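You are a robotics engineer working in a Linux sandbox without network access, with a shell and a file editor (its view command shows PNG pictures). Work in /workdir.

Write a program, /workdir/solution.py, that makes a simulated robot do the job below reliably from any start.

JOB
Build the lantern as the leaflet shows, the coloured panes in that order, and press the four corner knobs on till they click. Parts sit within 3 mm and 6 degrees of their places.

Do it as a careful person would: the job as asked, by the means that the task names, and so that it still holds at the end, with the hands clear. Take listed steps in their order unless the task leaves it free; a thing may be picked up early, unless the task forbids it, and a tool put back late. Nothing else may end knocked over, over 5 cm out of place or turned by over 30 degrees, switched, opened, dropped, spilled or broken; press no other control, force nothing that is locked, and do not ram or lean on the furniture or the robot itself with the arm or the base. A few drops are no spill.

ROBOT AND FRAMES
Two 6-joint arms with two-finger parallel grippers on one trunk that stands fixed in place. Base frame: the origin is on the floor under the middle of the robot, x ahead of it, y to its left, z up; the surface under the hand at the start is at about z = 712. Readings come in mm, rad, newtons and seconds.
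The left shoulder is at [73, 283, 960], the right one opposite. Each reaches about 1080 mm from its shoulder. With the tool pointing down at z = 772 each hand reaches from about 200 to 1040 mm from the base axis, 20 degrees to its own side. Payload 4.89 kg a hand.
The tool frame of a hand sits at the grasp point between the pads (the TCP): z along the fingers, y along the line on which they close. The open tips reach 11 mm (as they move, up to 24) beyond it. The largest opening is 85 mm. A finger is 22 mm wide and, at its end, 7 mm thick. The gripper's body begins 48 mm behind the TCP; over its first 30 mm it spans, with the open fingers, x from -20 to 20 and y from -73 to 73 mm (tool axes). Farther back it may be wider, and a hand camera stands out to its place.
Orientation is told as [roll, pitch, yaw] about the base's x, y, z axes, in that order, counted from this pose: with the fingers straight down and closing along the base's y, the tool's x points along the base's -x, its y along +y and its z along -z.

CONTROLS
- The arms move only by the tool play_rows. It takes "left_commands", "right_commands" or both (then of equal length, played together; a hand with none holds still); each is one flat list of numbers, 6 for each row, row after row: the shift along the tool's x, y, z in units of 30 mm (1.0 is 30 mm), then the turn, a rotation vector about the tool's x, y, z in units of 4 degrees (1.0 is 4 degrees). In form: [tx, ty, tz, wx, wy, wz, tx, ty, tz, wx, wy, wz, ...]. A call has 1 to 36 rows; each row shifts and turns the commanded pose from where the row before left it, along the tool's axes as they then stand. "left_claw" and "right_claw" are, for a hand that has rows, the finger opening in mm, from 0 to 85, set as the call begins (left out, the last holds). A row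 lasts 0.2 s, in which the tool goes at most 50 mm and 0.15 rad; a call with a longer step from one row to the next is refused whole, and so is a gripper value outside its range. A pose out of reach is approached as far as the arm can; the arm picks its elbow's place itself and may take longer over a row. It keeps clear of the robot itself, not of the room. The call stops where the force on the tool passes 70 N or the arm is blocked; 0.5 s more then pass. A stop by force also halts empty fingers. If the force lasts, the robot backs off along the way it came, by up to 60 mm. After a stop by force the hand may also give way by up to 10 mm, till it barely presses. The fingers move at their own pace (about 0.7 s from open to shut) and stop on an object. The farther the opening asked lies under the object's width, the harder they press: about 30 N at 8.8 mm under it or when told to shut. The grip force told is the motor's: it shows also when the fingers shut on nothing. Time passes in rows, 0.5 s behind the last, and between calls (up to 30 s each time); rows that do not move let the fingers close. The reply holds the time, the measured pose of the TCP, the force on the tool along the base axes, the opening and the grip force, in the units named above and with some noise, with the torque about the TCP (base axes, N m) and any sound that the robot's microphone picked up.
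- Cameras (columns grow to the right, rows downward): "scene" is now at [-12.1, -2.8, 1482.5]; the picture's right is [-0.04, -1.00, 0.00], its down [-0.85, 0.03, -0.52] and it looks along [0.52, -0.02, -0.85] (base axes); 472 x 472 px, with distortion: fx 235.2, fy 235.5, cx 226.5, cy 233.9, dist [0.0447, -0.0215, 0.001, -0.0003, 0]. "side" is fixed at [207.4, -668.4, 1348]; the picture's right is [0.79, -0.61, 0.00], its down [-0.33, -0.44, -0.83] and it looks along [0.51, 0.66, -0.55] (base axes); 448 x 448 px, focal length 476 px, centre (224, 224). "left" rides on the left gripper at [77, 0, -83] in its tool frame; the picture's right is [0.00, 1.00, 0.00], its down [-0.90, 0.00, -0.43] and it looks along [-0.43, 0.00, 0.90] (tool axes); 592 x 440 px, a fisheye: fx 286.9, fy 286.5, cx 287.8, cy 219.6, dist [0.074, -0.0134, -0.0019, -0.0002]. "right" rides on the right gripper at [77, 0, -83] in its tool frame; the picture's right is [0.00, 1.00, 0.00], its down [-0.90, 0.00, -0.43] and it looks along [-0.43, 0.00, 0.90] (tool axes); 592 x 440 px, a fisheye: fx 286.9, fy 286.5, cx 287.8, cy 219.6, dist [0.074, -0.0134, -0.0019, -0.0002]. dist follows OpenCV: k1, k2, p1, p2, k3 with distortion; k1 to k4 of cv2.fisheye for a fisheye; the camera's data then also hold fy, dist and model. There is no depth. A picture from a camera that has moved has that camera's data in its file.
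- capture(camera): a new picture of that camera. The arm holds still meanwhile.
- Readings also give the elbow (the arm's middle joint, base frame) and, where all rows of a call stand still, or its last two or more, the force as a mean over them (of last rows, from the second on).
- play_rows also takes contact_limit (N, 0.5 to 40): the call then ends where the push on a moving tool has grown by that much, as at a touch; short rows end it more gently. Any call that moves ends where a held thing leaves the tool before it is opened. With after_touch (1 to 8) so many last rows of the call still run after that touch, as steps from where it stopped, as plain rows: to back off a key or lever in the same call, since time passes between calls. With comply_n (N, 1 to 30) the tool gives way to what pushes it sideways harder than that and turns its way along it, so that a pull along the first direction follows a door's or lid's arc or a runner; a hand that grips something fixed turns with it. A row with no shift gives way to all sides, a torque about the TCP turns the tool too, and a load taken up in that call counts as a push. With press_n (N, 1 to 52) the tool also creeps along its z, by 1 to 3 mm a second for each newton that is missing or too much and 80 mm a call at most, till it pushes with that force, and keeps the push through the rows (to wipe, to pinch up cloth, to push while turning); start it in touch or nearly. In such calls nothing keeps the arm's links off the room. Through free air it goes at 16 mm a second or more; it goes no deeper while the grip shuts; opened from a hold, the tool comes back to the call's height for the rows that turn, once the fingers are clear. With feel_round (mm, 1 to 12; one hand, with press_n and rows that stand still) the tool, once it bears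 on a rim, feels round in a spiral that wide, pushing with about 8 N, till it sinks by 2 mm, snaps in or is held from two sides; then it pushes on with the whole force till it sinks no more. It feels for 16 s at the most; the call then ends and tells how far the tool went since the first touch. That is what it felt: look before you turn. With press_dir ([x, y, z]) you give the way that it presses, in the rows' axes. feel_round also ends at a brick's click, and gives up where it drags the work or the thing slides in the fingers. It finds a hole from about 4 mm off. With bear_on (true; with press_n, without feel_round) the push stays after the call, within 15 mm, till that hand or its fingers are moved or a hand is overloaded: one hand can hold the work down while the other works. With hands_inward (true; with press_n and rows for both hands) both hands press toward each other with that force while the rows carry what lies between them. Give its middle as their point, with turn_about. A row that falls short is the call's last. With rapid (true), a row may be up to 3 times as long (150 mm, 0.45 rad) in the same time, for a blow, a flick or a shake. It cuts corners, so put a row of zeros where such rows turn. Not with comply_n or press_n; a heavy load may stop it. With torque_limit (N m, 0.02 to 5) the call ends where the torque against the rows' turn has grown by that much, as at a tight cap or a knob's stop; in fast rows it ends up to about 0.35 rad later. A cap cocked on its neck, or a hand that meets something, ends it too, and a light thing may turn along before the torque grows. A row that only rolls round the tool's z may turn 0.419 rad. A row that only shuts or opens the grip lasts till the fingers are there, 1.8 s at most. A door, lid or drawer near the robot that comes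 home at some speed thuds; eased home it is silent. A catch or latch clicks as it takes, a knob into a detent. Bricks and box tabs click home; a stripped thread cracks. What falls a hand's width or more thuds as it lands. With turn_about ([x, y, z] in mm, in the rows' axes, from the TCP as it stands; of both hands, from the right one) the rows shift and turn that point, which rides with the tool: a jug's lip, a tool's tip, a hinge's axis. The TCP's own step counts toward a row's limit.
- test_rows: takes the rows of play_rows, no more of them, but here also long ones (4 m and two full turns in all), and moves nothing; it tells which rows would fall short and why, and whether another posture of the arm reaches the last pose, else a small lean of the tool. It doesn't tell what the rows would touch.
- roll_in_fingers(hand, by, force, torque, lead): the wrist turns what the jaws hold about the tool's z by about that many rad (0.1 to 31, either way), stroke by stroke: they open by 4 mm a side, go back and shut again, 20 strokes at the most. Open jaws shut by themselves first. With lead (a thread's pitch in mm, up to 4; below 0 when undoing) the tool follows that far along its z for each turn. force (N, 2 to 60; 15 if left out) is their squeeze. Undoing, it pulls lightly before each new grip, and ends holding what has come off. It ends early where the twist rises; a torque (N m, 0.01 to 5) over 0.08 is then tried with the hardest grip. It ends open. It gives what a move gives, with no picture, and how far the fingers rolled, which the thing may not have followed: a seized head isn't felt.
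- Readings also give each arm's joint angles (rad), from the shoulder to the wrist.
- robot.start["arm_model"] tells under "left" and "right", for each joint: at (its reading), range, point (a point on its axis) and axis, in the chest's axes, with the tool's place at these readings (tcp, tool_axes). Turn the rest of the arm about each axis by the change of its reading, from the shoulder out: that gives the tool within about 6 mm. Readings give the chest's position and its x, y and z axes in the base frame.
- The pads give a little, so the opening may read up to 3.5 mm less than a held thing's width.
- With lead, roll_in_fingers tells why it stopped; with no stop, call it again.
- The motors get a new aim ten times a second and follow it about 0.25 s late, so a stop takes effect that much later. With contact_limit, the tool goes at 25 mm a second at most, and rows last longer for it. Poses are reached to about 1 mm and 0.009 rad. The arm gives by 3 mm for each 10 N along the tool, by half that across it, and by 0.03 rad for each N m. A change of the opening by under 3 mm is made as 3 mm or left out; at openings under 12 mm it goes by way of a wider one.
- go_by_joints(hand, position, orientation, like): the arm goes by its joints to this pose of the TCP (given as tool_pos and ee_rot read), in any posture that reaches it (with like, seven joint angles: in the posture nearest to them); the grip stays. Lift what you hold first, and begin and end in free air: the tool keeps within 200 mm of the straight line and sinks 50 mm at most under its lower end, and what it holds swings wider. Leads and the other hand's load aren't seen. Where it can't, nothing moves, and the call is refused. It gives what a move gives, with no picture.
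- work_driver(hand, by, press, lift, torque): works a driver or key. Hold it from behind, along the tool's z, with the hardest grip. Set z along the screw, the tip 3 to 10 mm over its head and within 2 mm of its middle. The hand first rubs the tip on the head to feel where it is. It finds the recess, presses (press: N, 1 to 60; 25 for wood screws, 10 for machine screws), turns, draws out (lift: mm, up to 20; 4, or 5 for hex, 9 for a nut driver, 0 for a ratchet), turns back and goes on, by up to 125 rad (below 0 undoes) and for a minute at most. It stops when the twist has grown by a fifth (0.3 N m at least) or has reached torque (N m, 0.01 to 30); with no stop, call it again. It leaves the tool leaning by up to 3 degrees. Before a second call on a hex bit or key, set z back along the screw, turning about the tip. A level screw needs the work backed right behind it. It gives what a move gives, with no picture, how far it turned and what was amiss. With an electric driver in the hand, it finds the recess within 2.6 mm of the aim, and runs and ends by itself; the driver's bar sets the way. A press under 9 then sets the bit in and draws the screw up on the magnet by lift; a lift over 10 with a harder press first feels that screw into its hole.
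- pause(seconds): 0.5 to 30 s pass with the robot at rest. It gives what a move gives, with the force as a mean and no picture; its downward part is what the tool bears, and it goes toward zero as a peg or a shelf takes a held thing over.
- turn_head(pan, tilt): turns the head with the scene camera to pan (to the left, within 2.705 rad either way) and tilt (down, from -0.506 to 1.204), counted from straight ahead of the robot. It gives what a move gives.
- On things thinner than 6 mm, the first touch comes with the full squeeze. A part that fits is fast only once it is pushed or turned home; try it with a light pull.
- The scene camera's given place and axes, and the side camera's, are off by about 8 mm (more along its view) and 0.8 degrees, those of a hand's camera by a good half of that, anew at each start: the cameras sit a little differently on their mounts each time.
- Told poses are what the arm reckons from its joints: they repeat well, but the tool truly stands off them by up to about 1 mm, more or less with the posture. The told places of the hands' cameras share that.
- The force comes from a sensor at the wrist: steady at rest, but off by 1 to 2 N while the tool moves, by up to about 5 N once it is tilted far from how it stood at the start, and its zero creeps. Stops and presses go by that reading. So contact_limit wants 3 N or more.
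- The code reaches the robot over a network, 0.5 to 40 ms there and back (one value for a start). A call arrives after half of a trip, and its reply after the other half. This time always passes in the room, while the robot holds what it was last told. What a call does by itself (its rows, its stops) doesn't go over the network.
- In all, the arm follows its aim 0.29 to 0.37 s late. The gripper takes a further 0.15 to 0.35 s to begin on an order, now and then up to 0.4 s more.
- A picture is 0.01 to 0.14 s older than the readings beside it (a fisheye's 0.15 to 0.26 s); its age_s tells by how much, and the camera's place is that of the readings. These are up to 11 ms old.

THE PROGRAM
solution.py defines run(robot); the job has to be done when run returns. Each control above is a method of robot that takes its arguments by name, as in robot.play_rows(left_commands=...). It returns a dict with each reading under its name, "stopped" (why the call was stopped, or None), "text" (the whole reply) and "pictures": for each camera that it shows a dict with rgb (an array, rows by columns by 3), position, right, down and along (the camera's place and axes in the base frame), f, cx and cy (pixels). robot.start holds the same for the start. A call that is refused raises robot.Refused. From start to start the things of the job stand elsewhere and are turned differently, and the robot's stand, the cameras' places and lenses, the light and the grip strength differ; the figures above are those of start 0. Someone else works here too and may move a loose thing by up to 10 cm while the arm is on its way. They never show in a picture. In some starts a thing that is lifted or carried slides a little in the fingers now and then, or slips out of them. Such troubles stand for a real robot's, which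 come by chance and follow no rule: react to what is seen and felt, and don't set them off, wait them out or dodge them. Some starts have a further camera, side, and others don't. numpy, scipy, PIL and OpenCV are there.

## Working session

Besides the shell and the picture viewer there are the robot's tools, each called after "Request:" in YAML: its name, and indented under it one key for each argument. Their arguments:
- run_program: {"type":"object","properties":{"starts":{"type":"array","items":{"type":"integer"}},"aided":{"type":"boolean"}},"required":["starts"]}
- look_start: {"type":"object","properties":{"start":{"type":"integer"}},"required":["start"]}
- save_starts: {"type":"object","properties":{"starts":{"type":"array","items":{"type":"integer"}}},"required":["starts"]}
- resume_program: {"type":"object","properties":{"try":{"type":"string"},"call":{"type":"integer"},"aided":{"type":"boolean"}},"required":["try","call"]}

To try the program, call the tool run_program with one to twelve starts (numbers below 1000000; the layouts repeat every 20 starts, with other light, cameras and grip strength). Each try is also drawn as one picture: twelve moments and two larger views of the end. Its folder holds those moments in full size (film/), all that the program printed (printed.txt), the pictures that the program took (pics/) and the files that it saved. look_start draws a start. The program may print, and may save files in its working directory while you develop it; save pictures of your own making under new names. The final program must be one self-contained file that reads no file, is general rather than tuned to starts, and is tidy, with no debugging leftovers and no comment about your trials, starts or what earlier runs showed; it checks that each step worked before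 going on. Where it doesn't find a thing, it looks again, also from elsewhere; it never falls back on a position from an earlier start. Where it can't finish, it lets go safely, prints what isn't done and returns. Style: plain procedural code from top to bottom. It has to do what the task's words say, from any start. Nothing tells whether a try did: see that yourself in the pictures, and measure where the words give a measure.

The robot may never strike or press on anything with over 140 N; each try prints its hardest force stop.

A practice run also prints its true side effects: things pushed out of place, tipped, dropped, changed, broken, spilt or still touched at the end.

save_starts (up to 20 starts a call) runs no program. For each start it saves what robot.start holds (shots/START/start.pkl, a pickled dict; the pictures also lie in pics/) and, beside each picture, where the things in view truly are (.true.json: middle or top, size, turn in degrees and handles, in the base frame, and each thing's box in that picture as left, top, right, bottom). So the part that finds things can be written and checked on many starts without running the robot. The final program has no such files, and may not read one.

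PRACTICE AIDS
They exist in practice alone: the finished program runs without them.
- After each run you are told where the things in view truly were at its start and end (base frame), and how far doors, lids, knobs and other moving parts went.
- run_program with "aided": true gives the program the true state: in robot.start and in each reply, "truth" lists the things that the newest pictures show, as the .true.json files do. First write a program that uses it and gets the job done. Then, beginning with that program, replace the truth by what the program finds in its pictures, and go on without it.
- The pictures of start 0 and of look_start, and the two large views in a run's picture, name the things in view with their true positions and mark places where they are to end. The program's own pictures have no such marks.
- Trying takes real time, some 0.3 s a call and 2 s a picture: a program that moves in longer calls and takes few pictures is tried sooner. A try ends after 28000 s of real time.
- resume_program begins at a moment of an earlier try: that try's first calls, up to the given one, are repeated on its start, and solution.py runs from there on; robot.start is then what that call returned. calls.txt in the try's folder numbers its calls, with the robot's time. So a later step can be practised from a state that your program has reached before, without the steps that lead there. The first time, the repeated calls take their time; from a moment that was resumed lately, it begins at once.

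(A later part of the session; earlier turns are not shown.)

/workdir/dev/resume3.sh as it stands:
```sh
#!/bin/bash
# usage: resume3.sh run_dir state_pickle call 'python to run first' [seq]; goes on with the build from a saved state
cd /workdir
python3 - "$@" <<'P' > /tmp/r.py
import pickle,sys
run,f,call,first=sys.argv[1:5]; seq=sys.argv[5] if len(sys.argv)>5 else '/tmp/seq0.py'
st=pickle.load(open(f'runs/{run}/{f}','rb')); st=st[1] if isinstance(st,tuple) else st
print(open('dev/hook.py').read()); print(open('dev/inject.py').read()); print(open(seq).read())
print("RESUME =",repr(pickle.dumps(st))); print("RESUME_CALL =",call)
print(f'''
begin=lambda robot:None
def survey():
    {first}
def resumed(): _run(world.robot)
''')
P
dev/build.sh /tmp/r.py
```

```bash
cd /workdir; cat src/70_handle.py
```

```text
# ---------------------------------------------------------------- measuring

def measure_loose(views, part, reach, any_way_up=False):
    """Measures a part that is not yet built in; tells whether it is really there.

    It is taken to have stayed about where it was, unless the pictures clearly show otherwise.
    """
    starts = similar_poses(part) + (fallen_poses(part.kind, centre_of(part)[:3, 3]) if any_way_up else [])
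    stayed = refine(views, part) + 0.08, part.pose
    moved = home_in(views, part, starts, reach), part.pose
    score, part.pose = max(stayed, moved, key=lambda result: result[0])
    note(' loose', part.name, [stayed[0], moved[0]], P(part.pose), tilt_of(part.pose))
    return score > 0.38 or match(views, part, world.parts) > 0.6


def measure_held(view, part, grasp):
    """Measures how a part sits in the fingers now; tells whether it is still there.

    It is taken to have slid towards the tips at most, unless the picture clearly shows more.
    """
    before, pivot = part.pose, grasp.centre
    give = np.array({"light": (0.7, 0.5, 0.7, 2, 2, 0.1), "knob": (0.3, 0.3, 0.6, 0.7, 0.7, 0.1),
                     "roof": (0.7, 0.5, 0.7, 1.5, 1.5, 3)}.get(part.kind, (0.5, 0.3, 0.6, 0.4, 0.4, 0.4)))
    twists = spread_of(12 if part.kind == "roof" else 0, 2)
    starts = turns_of(before, twists) + turns_of(grasp.first, twists)
    slid = (0,), (0,), 1, 0
    swung = spread_of(4, 1), spread_of(15, 1.5), 3, 0.25 if part.kind == "knob" else 0.08
    results = []
    for across, swings, slack, handicap in (slid, swung):
        slides = shifts(across, (0,), np.arange(-3, 22, slack / 2))
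        moves = np.array([slide @ pose(pitch=swing) for slide in slides for swing in swings])
        best_pose([view], part, starts, pivot @ moves @ inverse(pivot))
        distance = np.linalg.norm(step_between(before @ pivot, part.pose @ pivot)[:3])
        unmoved = distance < 1.8 and part.kind != "roof" and slack == 1
        fit([view], [loose([part], slack * give, before if unmoved else None, pivot)], spans=(4, 3, 2, 2, 2))
        results.append((match([view], part) - handicap, part.pose))
    score, part.pose = max(results, key=lambda result: result[0])
    score *= min(1.0, tint_share([view], part) / 0.4)
    if score < 0.2:
        part.pose = before
    note(' held', part.name, round(score, 2), [r[0] for r in results], D(inverse(grasp.tool) @ pivot, part.pose @ pivot))
    return width_of(grasp.hand) > grasp.grip.shut + (0.7 if score < 0.4 else 0.3)


def measure_fixture(view, fixture):
    """Measures an empty holder, or the base and all that is built on it in one."""
    before = fixture.pose
    if fixture.built:
        parts, level = built_parts(), at_height(upright(before), BOARD_Z + BASE_HEIGHT - 0.5)
    else:
        parts, level = [fixture], None
        best_pose([view], fixture, [before], shifts(spread_of(4, 1), spread_of(4, 1)), world.parts)
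    fit([view], [loose(parts, (1.0, 1.0, 0.7, 0.15, 0.15, 0.4), level)], world.parts, spans=(4, 3, 2, 2))
    note(' lantern', D(before, parts[0].pose), P(parts[0].pose), [round(match([view], part, world.parts), 2) for part in parts])


# ---------------------------------------------------------------- taking a part

def nudge(hand, x=0.0, y=0.0, z=0.0, step=5.0, **options):
    return move(hand, shifted(world.aim[hand], x, y, z), step, **options)


def line_up(hand, goal, **options):
    """Moves to a pose and takes out what is left sideways, in the whole millimetres that the arm can do."""
    if not move(hand, goal, 5, **options):
        return False
    miss = np.round(goal[:2, 3] - tool_of(hand)[:2, 3])
    return not miss.any() or nudge(hand, *miss)


def hover_over(part, goals):
    """Brings a hand above a part, measures the part from there and returns a grasp that suits it, or None."""
    for _ in range(3):
        grasp, planned_for = plan(part, goals), part.pose
        if grasp is None:
            return None
        note('take', part.name, grasp.hand, round(grasp.cost, 1), P(resting(part) @ grasp.tool @ TOOL_DOWN), '->', P(goals[grasp.goal] @ grasp.tool @ TOOL_DOWN))
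        call_up(grasp.hand)
        if not travel(grasp.hand, raised(resting(part) @ grasp.tool, 65), grasp.grip.opening):
            return None
        grasp.views, fallen = [look(grasp.hand)], has_fallen(part)
        keep(part.name + '_h', grasp.views[0])
        there = measure_loose(grasp.views, part, 8, part.kind == "knob" and not part.studied)
        if not there or has_fallen(part) != fallen:
            return None
        change = step_between(planned_for, part.pose)
        if np.linalg.norm(change[:3]) < 8 and np.linalg.norm(change[3:]) < np.radians(8):
            return grasp
    return None


def straddle(hand, tool):
    """Gets the wide open fingers round a pane that is hardly narrower than they are apart.

    One finger goes down beside it first and pushes it along, while the other comes down over the far edge.
    """
    finger = pose(carry(tool, (0, 42.6, fingertip(85))), yaw_of(tool))

    def stance(aside, lean, up):
        return finger @ pose((0, aside, up), roll=-lean) @ inverse(finger) @ tool

    move(hand, stance(3, 6, 6), 3)
    move(hand, stance(3, 6, -4), 0.8, contact_limit=4)
    floor = carry(tool_of(hand), (0, 42.6, fingertip(85)))[2] - finger[2, 3]
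    note('  straddle', floor, force_on(hand))
    for aside, lean in ((-2, 6), (-3, 3), (-4, 1), (-5, 0)):
        move(hand, stance(aside, lean, floor + 0.7), 1, contact_limit=20)
        note('  straddle', D(tool, tool_of(hand)), force_on(hand))
    nudge(hand, z=-2, step=0.5, contact_limit=10)
    note('  straddle', D(tool, tool_of(hand)), force_on(hand))


def take(part, goals):
    """Picks a part up in a way that suits one of the goals; returns the grasp, or None if it was not taken."""
    grasp = hover_over(part, goals)
    if grasp is None:
        return None
    hand, grip = grasp.hand, grasp.grip
    barely_fits = grip.width == grip.opening
    move(hand, raised(resting(part) @ grasp.tool, 62))
    if move(hand, raised(resting(part) @ grasp.tool, 14 if barely_fits else 12), 5, rest=1, contact_limit=8):
        views = grasp.views + [look(hand)]
        keep(part.name + '_g', views[1])
        if (evidence(views[1:], part) > 0.15 and measure_loose(views, part, 3)) or has_fallen(part):
            tool = resting(part) @ grasp.tool
            if barely_fits:
                straddle(hand, tool)
            else:
                line_up(hand, raised(tool, 6))
                if not move(hand, raised(world.aim[hand], tool[2, 3] - world.aim[hand][2, 3]), 2, contact_limit=6):
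                    nudge(hand, z=1)
            x, _, z = carry(inverse(tool_of(hand)), tool[:3, 3])
            width = set_claw(hand, grip.shut, 4)
            note(' gripped', width, world.reply[hand + "_finger_force"], force_on(hand), x, z)
            if abs(width - grip.width + 0.5) < 2.5:
                grasp.origin, grasp.holder = resting(part), part.holder
                if part.holder and part.kind != "frame":
                    part.holder.pose = at_height(grasp.origin, part.holder.pose[2, 3])
                grasp.first = pose((x, 0, z)) @ inverse(grasp.tool)
                part.hand, part.holder, part.pose, part.grasp = hand, None, grasp.first, grasp
                nudge(hand, z=26, step=4)
                return grasp
            set_claw(hand, grip.opening)
    move(hand, raised(world.aim[hand], 65), 20)
    return None


# ---------------------------------------------------------------- placing a part

# How far above its seat a part begins to enter, and how far off it may be there.
SEATS = {"post": (TENON, 0.5), "light": (4, 1.2), "pane": (POST_HEIGHT, 0.6), "frame": (16, 1.8), "knob": (7, 0.7),
         "roof": (PLUG, 1.0), "rack": (18, 0.7)}


def offset_from(goal, part):
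    """How far a held part is from a goal, along the axes of the base frame."""
    return (tool_of(part.hand) @ part.pose)[:3, 3] - goal[:3, 3]


def bring_over(part, grasp, fixture, seat, entry):
    """Carries a part to just above its seat, measuring both on the way; tells whether it is still held."""
    hand = grasp.hand
    travel(hand, shifted(fixture.pose @ seat @ grasp.tool, z=entry + 34))
    for height in (entry + 14, entry + 4):
        view = look(hand)
        there = measure_held(view, part, grasp)
        keep(part.name + '_a', view)
        if not there:
            return False
        measure_fixture(view, fixture)
        move(hand, shifted(fixture.pose @ seat @ inverse(part.pose), z=height), 5, rest=1, contact_limit=6)
    return True


def feel_in(part, goal, entry, play, tries):
    """Lowers a held part until it has entered its seat, trying the likeliest places round the measured one."""
    hand = part.hand
    errors = np.array(block(spread_of(3.5, 0.14), spread_of(3.5, 0.14), (0,)))
    along, across = (errors @ tool_of(hand)[:3, :2]).T
    errors, steps = errors[:, :2], np.array(block(range(-5, 6), range(-5, 6), (0,)))[:, :2]
    belief = np.exp(-(along / 0.7) ** 2 - (across / 0.5) ** 2)
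    belief += 0.04 * np.exp(-(along / 2.0) ** 2 - (across / 1.2) ** 2)

    def fits(place):
        return np.exp(-(np.abs(errors - place).max(axis=1) / (play + 0.15)) ** 3)

    move(hand, shifted(goal @ inverse(part.pose), z=entry + 2.5), 5, contact_limit=6)
    for _ in range(tries):
        here = offset_from(goal, part)
        step = max(steps, key=lambda step: belief @ fits(here[:2] + step))
        if step.any():
            nudge(hand, *step)
        nudge(hand, z=entry - 5 - here[2], step=0.8, contact_limit=5)
        if entry - 3.5 < offset_from(goal, part)[2] < entry - 0.8:
            note('  half', offset_from(goal, part) - (0, 0, entry))
            nudge(hand, z=entry - 5 - offset_from(goal, part)[2], step=0.8, contact_limit=9)
        reached = offset_from(goal, part)
        note('  probe', step, reached - (0, 0, entry), force_on(hand), D(goal, tool_of(hand) @ part.pose)[3:])
        if reached[2] < entry - 3.2:
            return True
        belief *= 1 - 0.95 * fits(reached[:2])
        nudge(hand, z=3)
    return False


def slide_home(part, goal):
    """Lowers a part that has entered its seat until it bears; where it binds, the hand gives way sideways."""
    hand = part.hand
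    for limit in (8, 10, 14, 18):
        if offset_from(goal, part)[2] > 6:
            nudge(hand, z=4 - offset_from(goal, part)[2], step=3, contact_limit=limit)
        nudge(hand, z=-offset_from(goal, part)[2] - 3.5, step=1, contact_limit=limit - 4)
        note(' seated', offset_from(goal, part), force_on(hand))
        if offset_from(goal, part)[2] < {"pane": 7, "knob": 4.2}.get(part.kind, 2.2):
            return True
        push = force_on(hand)[:2]
        nudge(hand, *np.sign(push) * (np.abs(push) > 2.5), z=1)
    return False


def let_go(part, grasp, lost=False):
    """Opens the hand and draws it back. A part that was lost is expected on the ground below."""
    part.pose, part.hand = tool_of(grasp.hand) @ part.pose, None
    if lost:
        part.pose = shifted(part.pose, z=-gap_under(part.kind, part.pose))
    set_claw(grasp.hand, grasp.grip.opening)
    nudge(grasp.hand, z=50, step=15, rest=1)


def insert(part, grasp, fixture, seat):
    """Brings a held part into its seat on the base or in a holder and lets go; tells whether it got there.

    The hand keeps a part that will not go in.
    """
    entry, play = SEATS[part.kind if fixture.built else fixture.kind]
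    for tries in (5, 16):
        if not bring_over(part, grasp, fixture, seat, entry):
            note('LOST', part.name, width_of(grasp.hand))
            let_go(part, grasp, lost=True)
            return False
        goal = fixture.pose @ seat
        if feel_in(part, goal, entry, play, tries) and (slide_home(part, goal) or not fixture.built):
            let_go(part, grasp)
            return True
        nudge(grasp.hand, z=entry + 10 - offset_from(goal, part)[2], step=4)
    return False


def set_down(part, grasp, goal):
    """Lowers a held part onto a place until it touches, and lets go; of a post by degrees, or it would topple."""
    hand = grasp.hand
    travel(hand, shifted(goal @ grasp.tool, z=20))
    held = measure_held(look(hand), part, grasp)
    if held:
        move(hand, shifted(goal @ inverse(part.pose), z=12), 5, contact_limit=4)
        nudge(hand, z=-26, step=1.2, contact_limit=4)
        for slack in (-5, -2, 1.2) if part.kind == "post" else ():
            set_claw(hand, grasp.grip.width + slack)
    note('  down', offset_from(goal, part), force_on(grasp.hand), tilt_of(tool_of(hand) @ part.pose))
    let_go(part, grasp, lost=not held)


# ---------------------------------------------------------------- parts that have fallen or stand badly

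def clear_places(part, attitude):
    """Poses just above the board where a part has room in an attitude, turned any way; roomy and handy ones first."""
    heights = height_maps(part)[1]
    rings = [np.array(circle(radius, 1, count=40)) for radius in range(1, 100, 7)]
    spots = carry(world.board, block(range(-115, 60, 25), range(-325, 326, 25), (0,)))
    rooms = np.array([7 * sum(itertools.takewhile(bool, (headroom(heights, spot + ring) > 0 for ring in rings)))
                      for spot in spots])
    chosen = []
    for index in np.argsort(0.12 * np.hypot(spots[:, 0] - 540, spots[:, 1]) - rooms, kind="stable"):
        if rooms[index] > 20 and all(np.linalg.norm(spots[index] - other) > 60 for other in chosen):
            chosen.append(spots[index])
    places = [rested(part.kind, spot, pose(yaw=heading) @ attitude)
              for spot in chosen[:6] for heading in range(0, 360, 30)]
    outlines = [carry(place, part_points(part.kind)) for place in places]
    return [shifted(place, z=7) for place, points in zip(places, outlines)
            if headroom(heights, points) > -1 and inside_board(points).min() > 5]


def tipped_to(part, angle):
    """A part's attitude after it is tipped the shortest way to an angle from upright."""
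    heading = np.degrees(np.arctan2(part.pose[1, 2], part.pose[0, 2]))
    return pose(pitch=angle - tilt_of(part.pose)) @ pose(yaw=-heading) @ part.pose


def move_to(part, places):
    """Takes a part and sets it down at one of some places."""
    if grasp := take(part, places):
        set_down(part, grasp, places[grasp.goal])


def relay(part, places, goals):
    """Carries a part to one of some places from which it can go on to one of its goals; tells whether there is one."""
    ways = pickups(part)
    for place in places if ways else ():
        if plan(part, [place], ways):
            known, part.pose = part.pose, shifted(place, z=-7)
            onward = plan(part, goals)
            part.pose = known
            if onward:
                note('relay', part.name, P(place))
                move_to(part, [place])
                return True
    return False


def small_parts():
    return [part for part in world.parts if part.kind in ("knob", "light", "roof") and not part.built]


def clear_away(part):
    """Moves a part to a clear place just as it lies; tells whether it can be taken there."""
    places = clear_places(part, part.pose)
    if not plan(part, places):
        return False
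    note('room', part.name)
    move_to(part, places)
    look_again(part)
    return True


def make_room(part):
    """Moves a small loose part that lies close beside a part out of the way; tells whether there is one."""
    others = sorted(small_parts(), key=lambda other: apart(other.pose, centre_of(part)))
    return any(other is not part and apart(other.pose, centre_of(part)) < 80 and clear_away(other) for other in others)


def ways_out(points, heights):
    """Level shifts along which nothing is in the way of a part's points, those to the least crowded places first."""
    crowding = cv2.GaussianBlur(np.minimum(heights - TABLE_Z, 110), (0, 0), 15)

    def snags(way):
        return np.sum(under(heights, points + way) > points[:, 2] + 2)

    ways = [way for length in (15, 30, 55) for way in np.array(circle(length, 0, count=16))
            if max(snags(share * way) for share in (0.25, 0.5, 0.75, 1)) <= snags(0) + 0.01 * len(points)]
    return sorted(ways, key=lambda way: under(crowding, points + way).mean() + world.random.normal(0, 2))


def pushing_poses(points, way, heights):
    """Poses of a hand whose shut fingertips stand on the ground just behind a part's points, to push them some way."""
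    ahead, pads = pose(points.mean(axis=0), np.degrees(np.arctan2(way[1], way[0]))), np.vstack(gripper_solids(0)[:2])
    along, aside, _ = carry(inverse(ahead), points).T
    for lane in np.ptp(aside) * np.array([0, 0.15, -0.15]):
        in_lane = np.abs(aside - lane) < 12
        rear = along[in_lane].min()
        highest = 0.75 * points[in_lane & (along < rear + 12), 2].max() + 0.25 * points[:, 2].min()
        for turn, lean in itertools.product(QUARTERS, (0, 15, -15, 30, -30)):
            tips = pose(carry(ahead, (rear - 16, lane, 0)), yaw_of(ahead) + turn, lean)
            tool = tips @ TOOL_DOWN @ pose((0, 0, -fingertip(0)))
            tool = shifted(tool, z=1 - headroom(heights, carry(tool, pads)))
            if carry(tool, pads)[:, 2].min() < highest:
                yield tool


def shove(part):
    """Pushes a part that no grasp reaches towards more room, with the shut fingertips; tells whether it can."""
    maps, all_maps, fist = height_maps(part), height_maps(), hand_points(0)
    points = carry(part.pose, part_points(part.kind))
    for way in ways_out(points, maps[0]):
        stroke = way + 7 * unit(way)
        options = []
        for tool, hand in itertools.product(pushing_poses(points, way, maps[0]), HANDS):
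            cost = effort(hand, tool, fist, all_maps, 50)
            cost += sum(effort(hand, shifted(tool, *share * stroke), fist, maps, 50) for share in (0.3, 0.6, 1))
            if cost < np.inf:
                options.append((cost, hand, tool))
        if options:
            _, hand, tool = min(options, key=lambda option: option[0])
            note('shove', part.name, hand, way, P(tool @ TOOL_DOWN))
            call_up(hand)
            if travel(hand, shifted(tool, z=20), 0):
                nudge(hand, z=-24, step=1.5, contact_limit=4)
                move(hand, shifted(tool_of(hand), z=0.4))
                nudge(hand, *stroke, step=3, contact_limit=10)
                note('  shoved', D(tool, tool_of(hand)), force_on(hand))
                nudge(hand, *-5 * unit(way))
                nudge(hand, z=40, step=10)
                part.pose = shifted(part.pose, *way)
            return True
    return False


def will_be_hemmed_in(part):
    """Whether a hand could hardly get at a part any more beside the finished lantern."""
    known, lantern = world.parts, new_part("frame", shifted(the("base").pose, z=POST_HEIGHT + KNOB[-1][1]))
    world.parts = [other for other in known if other.kind not in ("post", "pane", "frame")] + [lantern]
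    hemmed_in = apart(part.pose, lantern.pose) < 170 and len(pickups(part)) < 6
    world.parts = known
    return hemmed_in


def put_back(part, grasp):
    """Stands a held pane in a free rack, and sets any other part, or a pane that no rack takes, on the board."""
    racks = [grasp.holder] if grasp.holder else free_holders("pane")
    if part.kind == "pane" and racks:
        insert(part, grasp, racks[0], np.eye(4))
    if part.hand:
        put_aside(part, grasp)


def put_aside(part, grasp):
    """Sets a held part down on the board just as it is held."""
    maps, points = height_maps(), hand_points(grasp.grip.opening)
    places = clear_places(part, tool_of(grasp.hand) @ part.pose) + [grasp.origin]
    set_down(part, grasp, min(places, key=lambda place: effort(grasp.hand, place @ grasp.tool, points, maps, 50)))


def right_up(part):
    """Stands a fallen part up, or else lays it where and how that can be done next; tells whether there is a way."""
    if part.kind == "pane":
        seats = turns_of(np.eye(4), HALVES) + turns_of(pose((0, 0, PANE_HEIGHT), roll=180), HALVES)
        choices = list(itertools.product(free_holders("pane"), seats))
        goals = [rack.pose @ seat for rack, seat in choices]
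        if plan(part, goals):
            grasp = take(part, goals)
            if grasp and not insert(part, grasp, *choices[grasp.goal]) and part.hand:
                put_aside(part, grasp)
            return True
    else:
        for angle in {"post": (0,), "roof": (0, 18, 35)}.get(part.kind, (0, 18)):
            goals = clear_places(part, tipped_to(part, angle))
            if plan(part, goals):
                move_to(part, goals)
                return True
    if relay(part, clear_places(part, tipped_to(part, TIPPED[part.kind][0][0])), goals):
        return True
    if relay(part, clear_places(part, part.pose), clear_places(part, tipped_to(part, 86))):
        return True
    note('NOWAY', part.name, P(part.pose))
    return make_room(part) or shove(part)


# ---------------------------------------------------------------- building a part in

def sits_right(hand, part, seat):
    """Whether a part that was let go is seen on its seat, from the hand's place or from two more.

    If it is not, finds out where it is.
    """
    base, let_go_at, views = the("base"), part.pose, []
    middle = carry(base.pose @ seat, np.mean(LOOKS[part.kind].core, axis=0))
    for swing in (None, 60, -60):
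        view = look(hand) if swing is None else look_at(hand, middle, bearing(hand, middle) + swing, 930, ahead=24)
        if view:
            views.append(view)
            if swing is not None:
                measure_fixture(view, base)
            part.pose, part.built = base.pose @ seat, True
            fit([view], [loose([part], (1, 1, 1, 1, 1, 2))], world.parts)
            score, miss = evidence([view], part), step_between(base.pose @ seat, part.pose)
            note(' check', part.name, round(score, 2), D(base.pose @ seat, part.pose))
            keep(part.name + '_c', view)
            part.pose, part.built = base.pose @ seat, score > 0.4 and np.linalg.norm(miss[:3]) < 2.5
            if part.built:
                return True
    part.pose = let_go_at
    if not measure_loose(views, part, 9):
        look_again(part)
    return False


def stands_true(view, post):
    """Whether a picture shows a built post upright in its hole."""
    seat = post.pose
    fit([view], [loose([post], (1, 1, 1, 1, 1, 2))], world.parts)
    ends = (0, 0, 0), (0, 0, POST_HEIGHT)
    score, miss = evidence([view], post), np.linalg.norm(carry(post.pose, ends) - carry(seat, ends), axis=1).max()
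    note('  stands', P(seat)[:2], score, miss)
    post.pose = seat
    return score > 0.5 and miss < 3.5


def find_strayed(views, post):
    """Looks for a post that is not seen upright in its hole, first leaning in it; tells whether it has moved."""
    seat = post.pose
    starts = [seat] + [seat @ pose((0, 0, lean / 2), heading, lean) @ pose(yaw=-heading)
                       for lean in (5, 10, 15, 20) for heading in range(0, 360, 20)]
    score = home_in(views, post, starts, 3)
    note('STRAYED', score, P(seat), P(post.pose))
    post.built = score > 0.3 and tilt_of(post.pose) < 3 and np.linalg.norm(step_between(seat, post.pose)[:3]) < 3
    if post.built:
        post.pose = seat
    elif score < 0.45:
        look_again(post)
    return not post.built


def check_posts():
    """Makes sure, from up to three sides, that the posts still stand.

    One that does not is a loose part again, and the panes go back to the racks so that it can be put in.
    """
    base, views = the("base"), []
    doubted = [part for part in built_parts() if part.kind == "post"]
    hand, middle = min(HANDS, key=lambda hand: apart(world.aim[hand], base.pose)), carry(base.pose, (0, 0, 60))
    for swing in (0, 60, -60):
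        if doubted and (view := look_at(hand, middle, bearing(hand, middle) + swing, 930, ahead=24)):
            views.append(view)
            keep('posts', view)
            measure_fixture(view, base)
            doubted = [post for post in doubted if not stands_true(view, post)]
    if views and [post for post in doubted if find_strayed(views, post)]:
        for pane in [part for part in built_parts() if part.kind == "pane"]:
            pane.built = False
            right_up(pane)
            look_again(pane)


def has_clicked():
    return world.sounds.rfind("snap") > world.sounds.rfind("pop")


def press_knob(knob):
    """Presses a knob down with the shut fingertips, harder and harder; tells whether it clicked."""
    top = carry(knob.pose, (0, 0, KNOB[-1][1]))
    stances = [(hand, pose(top, bearing(hand, top), -lean) @ TOOL_DOWN @ pose((0, 0, -fingertip(0))))
               for lean in (0, 8, 16) for hand in sorted(HANDS, key=lambda hand: apart(world.aim[hand], knob.pose))]
    hand, tool = min(stances, key=lambda stance: max(MAX_STRETCH, stretch(stance[0], shifted(stance[1], z=25))))
    call_up(hand)
    for _ in range(2):
        if travel(hand, shifted(tool, z=25), 0):
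            line_up(hand, shifted(tool, z=7), rest=2, contact_limit=8)
            nudge(hand, z=-12, step=1, contact_limit=4)
            for force in (12, 20, 28, 36, 44, 52):
                nudge(hand, rest=5, press_n=force, press_dir=(-tool[2, :3]).tolist())
                note('  press', force, tool_of(hand)[:3, 3] - tool[:3, 3], force_on(hand))
                if has_clicked():
                    break
            nudge(hand, z=25, step=8)
        if has_clicked():
            return True
    return False


def feels_wrong(part, grasp):
    """Whether a knob that was taken to stand is too narrow or too wide in the fingers for that."""
    return part.kind == "knob" and world.setbacks < 6 and abs(width_of(grasp.hand) - grasp.grip.width + 0.4) > 0.8


def build_in(part, seats):
    """Takes an upright part to one of some seats; tells whether it sits there, or else finds out where it is."""
    goals, world.sounds = [the("base").pose @ seat for seat in seats], ""
    if not plan(part, goals):
        relayed = part.kind != "pane" and relay(part, clear_places(part, tipped_to(part, 0)), goals)
        if relayed or not make_room(part):
            if world.setbacks and not (relayed or part.holder or part.kind == "post"):
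                shove(part)
            look_again(part)
        return False
    grasp = take(part, goals)
    if grasp and not feels_wrong(part, grasp) and insert(part, grasp, the("base"), seats[grasp.goal]):
        part.built = sits_right(grasp.hand, part, seats[grasp.goal]) and (part.kind != "knob" or press_knob(part))
        return part.built
    if part.hand:
        put_back(part, grasp)
    look_again(part)
    return False


def spare_parts(name):
    return [part for part in parts_named(name) if not part.built]


def install(name, choose):
    """Builds in one part of a name; `choose` names a part and its seats, as poses in the frame of the base."""
    for part in filter(will_be_hemmed_in, small_parts() if spare_parts("frame") else ()):
        clear_away(part)
    for attempt in range(20):
        world.setbacks = max(0, attempt - 3)
        if not spare_parts(name):
            search(name)
        if not spare_parts(name):
            raise Unfinished(f"no {name} is to be seen")
        standing = [part for part in spare_parts(name) if not has_fallen(part)]
        fallen = next((part for part in filter(has_fallen, spare_parts(name)) if right_up(part) or not standing), None)
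        if fallen:
            look_again(fallen)
        elif build_in(*choose(standing)):
            return
        note('AGAIN', name)
    raise Unfinished(f"a {name} would not go into its place")
```

```bash
cd /workdir; dev/resume3.sh 035_start106 state_posts.pkl 141 'check_posts()'; tail -12 solution.py | cut -c1-200; cat /tmp/seq0.py; cat dev/build.sh; sed -n 138,144p runs/035_start106/calls.txt
```

```text
2247 solution.py

SALT=0; MAXD=0; TMAX=4.0; PD=dict(post=0,light=0,pane=0,frame=0,knob=0,roof=0)
LATE=0

RESUME = b'\x80\x04\x95\xb7)\x00\x00\x00\x00\x00\x00}\x94(\x8c\x05parts\x94]\x94(\x8c\x05types\x94\x8c\x0fSimpleNamespace\x94\x93\x94)R\x94}\x94(\x8c\x04name\x94\x8c\x05stops\x94\x8c\x04kind\x94h\t\x8
RESUME_CALL = 141

begin=lambda robot:None
def survey():
    check_posts()
def resumed(): _run(world.robot)

SALT=0; MAXD=0; TMAX=4.0; PD=dict(post=0,light=0,pane=0,frame=0,knob=0,roof=0)
LATE=0
#!/bin/bash
cd /workdir; cat src/[0-9]*.py "$@" > solution.py; python3 -m py_compile solution.py && wc -l solution.py
138 231.5 s play_rows
139 233.3 s play_rows
140 234.9 s play_rows
141 234.9 s capture
142 238.5 s play_rows
143 242.5 s play_rows
144 246.4 s play_rows
```

Request:
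resume_program:
  try: "035_start106"
  call: 141
  aided: true

```text
start 106: the program ran to its end; ended at 4066 s after 2378 calls; force stops 5, the hardest at 91 N; side effects: none; picture: runs/043_start106/film.png
truly, at the start (base frame, mm): grooved lantern post middle [675.0, 280.0, 778.0], turned -90.0 degrees; grooved lantern post middle [675.0, 210.0, 778.0], turned -90.0 degrees; grooved lantern post middle [600.0, 280.0, 778.0], turned 0.0 degrees; grooved lantern post middle [600.0, 210.0, 778.0], turned 0.0 degrees; red resin pane middle [679.0, -355.0, 763.0], turned -90.0 degrees; yellow resin pane middle [609.0, -220.0, 763.0], turned -90.0 degrees; green resin pane middle [679.0, -220.0, 763.0], turned -90.0 degrees; blue resin pane middle [609.0, -355.0, 763.0], turned -90.0 degrees; battery tea light middle [465.0, 53.0, 736.0], turned -89.0 degrees; lantern top frame middle [490.0, -220.0, 730.0], turned -90.0 degrees; copper lantern roof middle [451.0, -369.0, 744.0], turned 28.0 degrees; corner knob middle [607.0, 60.0, 728.0], turned 26.0 degrees; corner knob middle [563.0, 170.0, 728.0], turned -50.0 degrees; corner knob middle [506.0, 138.0, 728.0], turned 140.0 degrees; corner knob middle [482.0, -103.0, 728.0], turned 145.0 degrees; twine roll middle [923.0, -161.0, 1034.0], turned -90.0 degrees
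truly, at the end (base frame, mm): grooved lantern post middle [648.0, 95.0, 727.0], turned 166.0 degrees; grooved lantern post middle [649.0, -99.0, 783.0], turned -90.0 degrees; grooved lantern post middle [649.0, -5.0, 783.0], turned 0.0 degrees; grooved lantern post middle [628.0, -60.0, 744.0], turned 0.0 degrees; red resin pane middle [677.0, -356.0, 763.0], turned -90.0 degrees; yellow resin pane middle [595.0, -171.0, 733.0], turned 15.0 degrees; green resin pane middle [649.0, -53.0, 780.0], turned -90.0 degrees; blue resin pane middle [680.0, -220.0, 763.0], turned -90.0 degrees; battery tea light middle [600.0, -52.0, 750.0], turned -135.0 degrees; lantern top frame middle [489.0, -220.0, 730.0], turned -89.0 degrees; copper lantern roof middle [450.0, -369.0, 744.0], turned 28.0 degrees; corner knob middle [607.0, 59.0, 728.0], turned 26.0 degrees; corner knob middle [563.0, 169.0, 728.0], turned -50.0 degrees; corner knob middle [506.0, 138.0, 728.0], turned 140.0 degrees; corner knob middle [482.0, -103.0, 728.0], turned 145.0 degrees
Stopped: an arm keeps meeting something unseen
Not built in: 1 x frame, 1 x blue pane, 1 x green pane, 1 x yellow pane, 1 x red pane, 3 x post, 1 x roof, 4 x knob
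```

```bash
cd /workdir; head -150 runs/043_start106/log.txt | cut -c1-210; python3 dev/sum.py 043 | cut -c1-2500
```

```text
[144]  lantern [ 0.32 -0.36 -1.15  0.16 -0.05 -0.4 ] [605.5 -49.7 731.8   0.2   0.1  -0.3] [0.62, 0.69, 0.65, 0.63, 0.35]
[144]   stands [653.3  -2.4] 0.69 0.4
[144]   stands [558.3  -1.9] 0.65 0.25
[144]   stands [557.8 -96.9] 0.63 0.26
[144]   stands [652.8 -97.4] 0.39 1.01
[146]  lantern [ 0.24 -0.01  0.26 -0.18  0.07 -0.09] [605.8 -49.7 732.   -0.    0.2  -0.3] [0.58, 0.65, 0.72, 0.66, 0.15]
[146]   stands [653.  -97.5] 0.19 0.83
[148]  lantern [-0.54 -0.03  0.37  0.13 -0.13  0.35] [605.2 -49.7 732.4   0.1   0.1  -0. ] [0.62, 0.6, 0.54, 0.52, 0.4]
[148]   stands [652.7 -97.2] 0.41 0.9
[148] STRAYED 0.67 [652.7 -97.2 732.2  -0.1   0.1 -90. ] [652.9 -98.2 738.1  -5.3   8.5 -90.6]
[148] MARK survey t 246.0 cpu 3
[148] take post right 3.9 [ 660.2 -110.2  817.8    8.6    5.2    0.2] -> [652.8 -97.4 813.1   0.1   0.1  -0. ]
[151]  loose post [0.88, 0.8] [653.6 -98.3 738.5  -5.    8.8 -90.2] 10.08
[154]  loose post [0.89, 0.81] [653.4 -98.  738.6  -5.1   8.8 -89.6] 10.15
[157]  gripped 17.9 33.7 [-1.27  0.34 -0.96] 0.16 0.02
[162]  held post 0.8 [0.8, 0.72] [ 0.08 -0.05 -0.24  0.2   0.03 -0.01]
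[162]  lantern [ 0.07 -0.08  0.27 -0.19  0.04 -0.04] [605.3 -49.8 732.7  -0.1   0.1  -0. ] [0.01, 0.28, 0.32, -0.04]
[164]  held post 0.8 [0.8, 0.73] [ 0.05 -0.06 -0.28  0.21 -0.   -0.04]
[164]  lantern [ 0.21  0.1   0.02  0.01 -0.08  0.08] [605.5 -49.7 732.7  -0.    0.    0. ] [0.09, 0.22, 0.4, 0.08]
[168]   probe [ 0 -2] [ 0.13 -0.59  5.78] [-0.1  0.2 -0.5] [ 0.27  0.4  -0.23]
[171]   probe [0 1] [0.13 0.51 5.58] [-0.1 -0.3 -0.9] [ 0.27  0.4  -0.23]
[174]   probe [-1 -1] [-0.77 -0.21  5.58] [ 0.  -0.3 -0.6] [ 0.27  0.46 -0.23]
[177]   probe [1 0] [ 0.13 -0.41  5.58] [-0.2  0.   0.1] [ 0.27  0.46 -0.23]
[180]   probe [0 1] [0.43 0.69 5.58] [-0.1 -0.3  0.5] [ 0.27  0.46 -0.23]
[186]  held post 0.8 [0.8, 0.72] [ 0.13 -0.09 -0.33  0.07  0.01 -0.07]
[186]  lantern [-0.03 -0.15  0.15  0.01 -0.02  0.06] [605.5 -49.8 732.8  -0.    0.    0.1] [0.01, 0.25, 0.11, 0.07]
[188]  held post 0.8 [0.8, 0.71] [ 0.14 -0.1  -0.35  0.06 -0.02 -0.11]
[188]  lantern [-0.06 -0.06 -0.06  0.03  0.05 -0.01] [605.4 -49.9 732.8  -0.    0.1   0.1] [0.06, 0.24, 0.11, 0.06]
[191]   probe [0 0] [ 0.33 -0.41  5.51] [-0.4  0.  -0.4] [ 0.26  0.06 -0.15]
[194]   probe [-1  0] [-0.67 -0.31  5.71] [-0.2 -0.3  0.2] [ 0.26  0.06 -0.15]
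[197]   probe [1 0] [ 0.53 -0.31  5.71] [-0.4 -0.8 -0.4] [ 0.26  0.06 -0.15]
[200]   probe [0 1] [0.43 0.49 5.51] [-0.1 -0.1 -0.1] [ 0.26  0.06 -0.15]
[203]   probe [-1  0] [-0.47  0.59  5.71] [-0.4  0.1 -0.4] [ 0.26  0.06 -0.15]
[206]   probe [ 0 -1] [-0.57 -0.41  5.81] [-0.3 -0.4 -0.4] [ 0.26  0.06 -0.15]
[209]   probe [2 0] [ 1.43 -0.61  5.61] [-0.3 -0.3  0.1] [ 0.26  0.06 -0.15]
[212]   probe [0 1] [1.53 0.39 5.71] [-0.4 -0.1  0.2] [ 0.26  0.06 -0.15]
[215]   probe [-3  0] [-1.57  0.69  5.61] [-0.3 -0.2 -0.5] [ 0.26  0.06 -0.15]
[218]   probe [ 0 -1] [-1.57 -0.21  5.71] [-0.2  0.4 -0.2] [ 0.26  0.06 -0.15]
[221]   probe [1 1] [-0.67  0.39  5.51] [-0.2 -0.3 -0.4] [ 0.26  0.06 -0.15]
[224]   probe [1 0] [0.43 0.39 5.61] [-0.3  0.2  0.3] [ 0.26  0.06 -0.15]
[227]   probe [-1 -2] [-0.87 -1.41  5.61] [-0.3 -0.1 -0.7] [ 0.26  0.06 -0.15]
[230]   probe [1 3] [0.73 1.19 5.61] [-0.5  0.1 -0.4] [ 0.26  0.06 -0.15]
[233]   probe [ 2 -1] [2.53 0.29 5.41] [-0.2 -0.2  0.2] [ 0.26  0.06 -0.15]
[236]   probe [-2 -1] [ 0.33 -0.51  5.61] [ 0.2 -0.6 -0.4] [ 0.26  0.06 -0.15]
[242]  held post 0.75 [0.75, 0.67] [ 0.09  0.01 -0.44  0.02  0.11 -0.16]
[247]   down [ 1.21  0.23 -7.29] [ 0.03 -0.09 -0.19] 0.42
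[257]   stray post [453.1 249.5] [10.48 10.34] 0.73 [450.1 250.1 728.7   0.   -0.  -29.2] 0.01
[257] found post 0.73 [450.1 250.1 728.7   0.   -0.  -29.2]
[257] TRUE post [450.0, 250.0, 777.0] -30.0 0 EST [450.07 250.08 777.24]
[257]    tilt 0.01
[257] AGAIN post
[263]  loose post [0.81, 0.73] [449.7 250.  728.9   0.   -0.  -30.1] 0.01
[263] grooves [0.4 0.2 0.  0. ]
[263]  loose post [0.81, 0.73] [449.7 250.  728.9   0.   -0.  -30.1] 0.02
[263] grooves [0.4 0.2 0.  0. ]
[263] take post right 0.0 [449.7 250.  809.8   0.    0.   59.9] -> [653.1 -97.3 813.6  -0.    0.1   0.1]
[266]  loose post [0.89, 0.81] [450.7 250.6 729.9   0.5   0.1 -31.1] 0.46
[269]  loose post [0.86, 0.78] [450.8 250.5 729.8   0.4   0.1 -30.6] 0.44
[272]  gripped 17.9 33.4 [-0.32 -0.13 -0.28] 0.02 0.03
[277]  held post 0.79 [0.79, 0.71] [ 0.14 -0.11  1.55 -0.14  0.43 -0.11]
[277]  lantern [ 0.26  0.11 -0.28  0.01 -0.18  0.05] [605.7 -49.8 732.5  -0.   -0.1   0.1] [0.03, 0.28, 0.54, 0.04]
[279]  held post 0.8 [0.8, 0.72] [ 0.19 -0.13  1.48 -0.14  0.47 -0.12]
[279]  lantern [ 0.09  0.17  0.13  0.09 -0.04  0.03] [605.8 -49.6 732.6   0.1  -0.2   0.2] [0.07, 0.25, 0.48, -0.01]
[283]   probe [-1  0] [-0.09  0.03  5.73] [-0.1 -0.4 -1. ] [0.18 0.05 0.07]
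[286]   probe [1 0] [0.71 0.13 5.73] [ 0.6 -0.4 -0.6] [0.18 0.05 0.07]
[289]   probe [-1  0] [-0.39  0.13  5.73] [-0.2  0.2 -0.6] [0.18 0.05 0.07]
[291]   probe [0 0] [-0.19 -0.07  5.73] [ 0.2 -0.6 -0.2] [0.18 0.05 0.07]
[294]   probe [-1  0] [-1.09 -0.07  5.73] [-0.4 -0.3  0. ] [0.18 0.05 0.07]
[300]  held post 0.78 [0.78, 0.7] [ 0.23 -0.12  1.41 -0.02  0.54 -0.21]
[300]  lantern [ 0.01 -0.05 -0.15 -0.07  0.08  0.06] [605.8 -49.7 732.5   0.   -0.1   0.2] [0.05, 0.27, 0.49, -0.01]
[302]  held post 0.78 [0.78, 0.71] [ 0.16 -0.11  1.38 -0.04  0.59 -0.27]
[302]  lantern [ 0.06 -0.09  0.14  0.03 -0.12 -0.06] [605.9 -49.8 732.6   0.1  -0.2   0.2] [0.06, 0.22, 0.49, -0.05]
[306]   probe [-1  0] [-0.48 -0.23  5.78] [-0.6 -0.3 -0.9] [ 0.3  -0.13 -0.19]
[309]   probe [1 0] [ 0.54 -0.64  5.78] [ 0.5  0.  -0.2] [ 0.25 -0.42 -0.2 ]
[311]   probe [0 0] [0.52 0.2  5.88] [-0.5 -0.1 -0.5] [ 0.31  0.09 -0.19]
[314]   probe [-1  0] [-0.18  0.4   5.88] [ 0.  -0.6 -0.3] [ 0.31  0.09 -0.19]
[317]   probe [-1  0] [-0.88  0.1   5.78] [-0.1  0.7 -0.9] [ 0.31  0.09 -0.19]
[320]   probe [2 0] [1.02 0.2  5.68] [-0.2 -0.1  0. ] [ 0.31  0.09 -0.19]
[323]   probe [-1 -1] [-0.08 -0.7   5.98] [0. 0. 0.] [ 0.31  0.09 -0.19]
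[326]   probe [-2  1] [-1.98  0.4   5.58] [-0.3  0.  -0.4] [ 0.31  0.09 -0.19]
[329]   probe [ 4 -1] [ 1.42 -1.1   5.68] [-0.3  0.  -0.5] [ 0.31  0.09 -0.19]
[332]   probe [-2  2] [-0.18  1.    5.78] [ 0.2  0.2 -0.8] [ 0.31  0.09 -0.19]
[335]   probe [ 2 -1] [ 1.92 -0.3   5.78] [-0.3 -0.1 -0.4] [ 0.31  0.09 -0.19]
[338]   probe [-3  0] [-0.98  0.2   5.78] [ 0.5 -0.2 -1. ] [ 0.31  0.09 -0.19]
[341]   probe [ 0 -1] [-0.98 -0.8   5.98] [-0.4  0.7 -0.4] [ 0.31  0.09 -0.19]
[344]   probe [2 2] [0.72 1.2  5.88] [ 0.   0.  -0.7] [ 0.31  0.09 -0.19]
[347]   probe [1 0] [1.62 0.9  5.58] [-0.3  0.2 -0.9] [ 0.31  0.09 -0.19]
[350]   probe [-4 -1] [-2.48 -0.    5.78] [ 0.3  0.9 -0.5] [ 0.31  0.09 -0.19]
[356]  held post 0.75 [0.75, 0.67] [ 0.14  0.    1.32 -0.03  0.68 -0.27]
[361]   down [ 1.71  1.47 -1.09] [ 0.11 -0.08 -0.98] 0.35
[372]   stray post [455.4 249.7] [10.19 10.19] 0.66 [452.4 251.1 729.3   0.2  -0.1 -30.8] 0.22
[372] found post 0.66 [452.4 251.1 729.3   0.2  -0.1 -30.8]
[372] TRUE post [452.0, 251.0, 778.0] -31.0 0 EST [452.19 251.08 777.82]
[372]    tilt 0.22
[372] AGAIN post
[378]  loose post [0.79, 0.71] [452.6 251.1 728.9   0.2   0.  -30.8] 0.2
[378] grooves [0.4 0.4 0.  0. ]
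[378]  loose post [0.79, 0.71] [452.6 251.1 728.9   0.2   0.  -30.8] 0.2
[378] grooves [0.4 0.4 0.  0. ]
[378] take post right 0.0 [452.6 251.1 809.8   0.    0.   59.2] -> [653.2 -97.2 813.6   0.1  -0.2   0.2]
[381]  loose post [0.85, 0.77] [452.8 251.6 729.9   0.6   0.1 -31.3] 0.58
[384]  loose post [0.83, 0.75] [452.9 251.5 729.8   0.6   0.1 -31.3] 0.63
[387]  gripped 17.9 34.5 [-0.22  0.35 -0.29] -0.28 -0.6
[392]  held post 0.77 [0.77, 0.7] [ 0.36 -0.14  0.39 -0.17  0.16 -0.08]
[392]  lantern [ 0.06 -0.17  0.11 -0.05  0.01  0.12] [605.9 -49.9 732.7   0.   -0.2   0.3] [0.03, 0.25, 0.56, 0.02]
[394]  held post 0.8 [0.8, 0.71] [ 0.38 -0.14  0.47 -0.16  0.17 -0.14]
[394]  lantern [-0.17 -0.07  0.12  0.03  0.01 -0.02] [605.7 -50.  732.8   0.   -0.2   0.3] [0.07, 0.22, 0.55, 0.06]
[398]   probe [-1  0] [0.41 0.59 5.66] [ 0.9  0.1 -0.2] [ 0.29 -0.05 -0.14]
[401]   probe [-1 -1] [-0.69 -0.31  5.76] [-0.2  0.6  0.5] [ 0.29 -0.05 -0.14]
[404]   probe [1 0] [ 0.31 -0.51  5.86] [-0.6  0.3 -0.4] [ 0.29 -0.05 -0.14]
[407]   probe [-1  1] [-0.39  0.39  5.56] [ 0.1  0.2 -0.2] [ 0.29 -0.05 -0.14]
[410]   probe [ 1 -1] [ 0.61 -0.71  5.66] [-0.7  0.1 -0.6] [ 0.29 -0.05 -0.14]
[416]  held post 0.8 [0.8, 0.7] [ 0.38 -0.11  0.35 -0.02  0.35 -0.22]
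[416]  lantern [ 0.02 -0.01 -0.23 -0.   -0.02 -0.01] [605.8 -50.  732.6   0.   -0.2   0.3] [0.05, 0.24, 0.59, 0.06]
[418]  held post 0.81 [0.81, 0.72] [ 0.35 -0.1   0.39 -0.02  0.31 -0.28]
[418]  lantern [-0.06 -0.1  -0.07 -0.03 -0.02  0.04] [605.7 -50.1 732.5   0.   -0.2   0.3] [0.06, 0.25, 0.58, 0.02]
[421]   probe [0 0] [0.16 0.43 6.18] [ 0.6  0.2 -0.5] [ 0.11 -0.15 -0.04]
[423]   probe [0 0] [-0.04  0.33  6.08] [ 0.6  0.4 -0.5] [ 0.11 -0.15 -0.04]
[426]   probe [ 0 -1] [ 0.06 -0.97  5.98] [0.7 0.1 0.1] [ 0.11 -0.15 -0.04]
[429]   probe [-1  1] [-0.64  0.33  5.98] [ 0.3  0.1 -0.2] [ 0.11 -0.15 -0.04]
[432]   probe [ 1 -1] [ 0.16 -1.07  6.08] [ 0.1 -0.1  0.2] [ 0.11 -0.15 -0.04]
[435]   probe [1 1] [1.16 0.53 5.98] [ 0.3  0.1 -0.8] [ 0.11 -0.15 -0.04]
[438]   probe [-1 -1] [ 0.26 -0.47  6.08] [-0.3  0.3  0.5] [ 0.11 -0.15 -0.04]
[441]   probe [-1  0] [-0.64 -0.47  6.08] [0.  0.1 0.2] [ 0.11 -0.15 -0.04]
[444]   probe [2 0] [ 1.46 -0.67  6.18] [0.4 0.2 0.1] [ 0.11 -0.15 -0.04]
[447]   probe [-3  1] [-1.74  0.53  6.08] [-0.1  0.3 -0.5] [ 0.11 -0.15 -0.04]
[450]   probe [ 0 -1] [-1.84 -0.57  6.18] [0.3 0.  0. ] [ 0.11 -0.15 -0.04]
[453]   probe [3 1] [1.16 0.13 6.08] [0.1 0.2 0.1] [ 0.11 -0.15 -0.04]
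[456]   probe [-2  1] [-0.44  1.13  5.98] [ 0.1  0.5 -0.6] [ 0.11 -0.15 -0.04]
[459]   probe [ 3 -1] [2.36 0.03 6.08] [-0.2  0.7 -0.2] [ 0.11 -0.15 -0.04]
[462]   probe [-3  0] [-0.84 -0.17  5.98] [ 0.6 -0.8  0.7] [ 0.11 -0.15 -0.04]
[465]   probe [1 0] [ 0.46 -0.27  5.98] [ 0.1 -0.2  0.1] [ 0.11 -0.15 -0.04]
[471]  held post 0.77 [0.77, 0.7] [ 0.24 -0.    0.35 -0.03  0.46 -0.31]
[476]   down [ 0.59 -0.76 -0.86] [ 0.4   0.13 -0.13] 0.21
[486]   stray post [455.8 247.3] [10.9  10.19] 0.66 [453.6 249.8 728.9  -0.1  -0.1 -31.8] 0.14
[486] found post 0.66 [453.6 249.8 728.9  -0.1  -0.1 -31.8]
[486] TRUE post [454.0, 250.0, 777.0] -32.0 0 EST [453.58 249.9  777.39]
[486]    tilt 0.14
[486] AGAIN post
[492]  loose post [0.81, 0.73] [453.7 250.1 728.6   0.1   0.  -31.3] 0.06
[492] grooves [0.4 0.4 0.  0. ]
[492]  loose post [0.81, 0.73] [453.7 250.1 728.6   0.1   0.  -31.3] 0.06
[492] grooves [0.4 0.4 0.  0. ]
[492] take post right 0.0 [453.7 250.1 809.5   0.    0.   58.7] -> [653.2 -97.3 813.6   0.   -0.2   0.3]
[496]  loose post [0.87, 0.79] [454.9 250.8 729.9   0.6   0.1 -32. ] 0.56
[499]  loose post [0.79, 0.71] [453.9 250.5 729.8   0.3   0.4 -31.2] 0.51
[503]  gripped 17.9 34.0 [ 0.41  0.13 -0.15] -0.57 -0.37
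[508]  held post 0.79 [0.79, 0.71] [-0.67 -0.1   1.42  0.02 -0.02 -0.06]
[508]  lantern [ 0.01  0.08  0.23 -0.02 -0.01 -0.01] [605.7 -50.  732.8  -0.   -0.2   0.3] [0.04, 0.25, 0.58, 0.1]
[510]  held post 0.79 [0.79, 0.72] [-0.67 -0.1   1.41  0.   -0.07 -0.1 ]
106: t0 again@257 t0 again@372 t0 again@486 t0 again@603 t0 again@722 t0 again@840 t0 again@958 t0 again@1077 t0 again@1193 t0 again@1308 t90 again@1435 t0 again@1467 t0 again@1566 t90 again@1651 t0 again@1679 t0 again@1750 t0 again@1829 t0 again@1908 poL17(c0.29) poL17(c0.38) poL17 liR11 slid[0,0,0,0,3,0] blR1 t4 again@2114 grR1 yeL1s4 slid[1,0,8,0,0,0] t1 t25 t14 t90 again@2249 noway@2249 relay@2249 t17 again@2261 noway@2261 t14 again@2273 noway@2273 relay@2285 t0 again@2316 noway@2316 !!2346:stopped in row 3 (left hand): the force on the too !!2367:stopped in row 14 (left hand): the force on the to !!2370:stopped in row 4 (left hand): the force on the too !!2423:stopped in row 12 (left hand): the force on the to t90 again@2447 noway@2447 t0 again@2476 noway@2476 !!2506:stopped in row 3 (left hand): the force on the too UNFINISHED@2506 an arm keeps meeting something unseen
```

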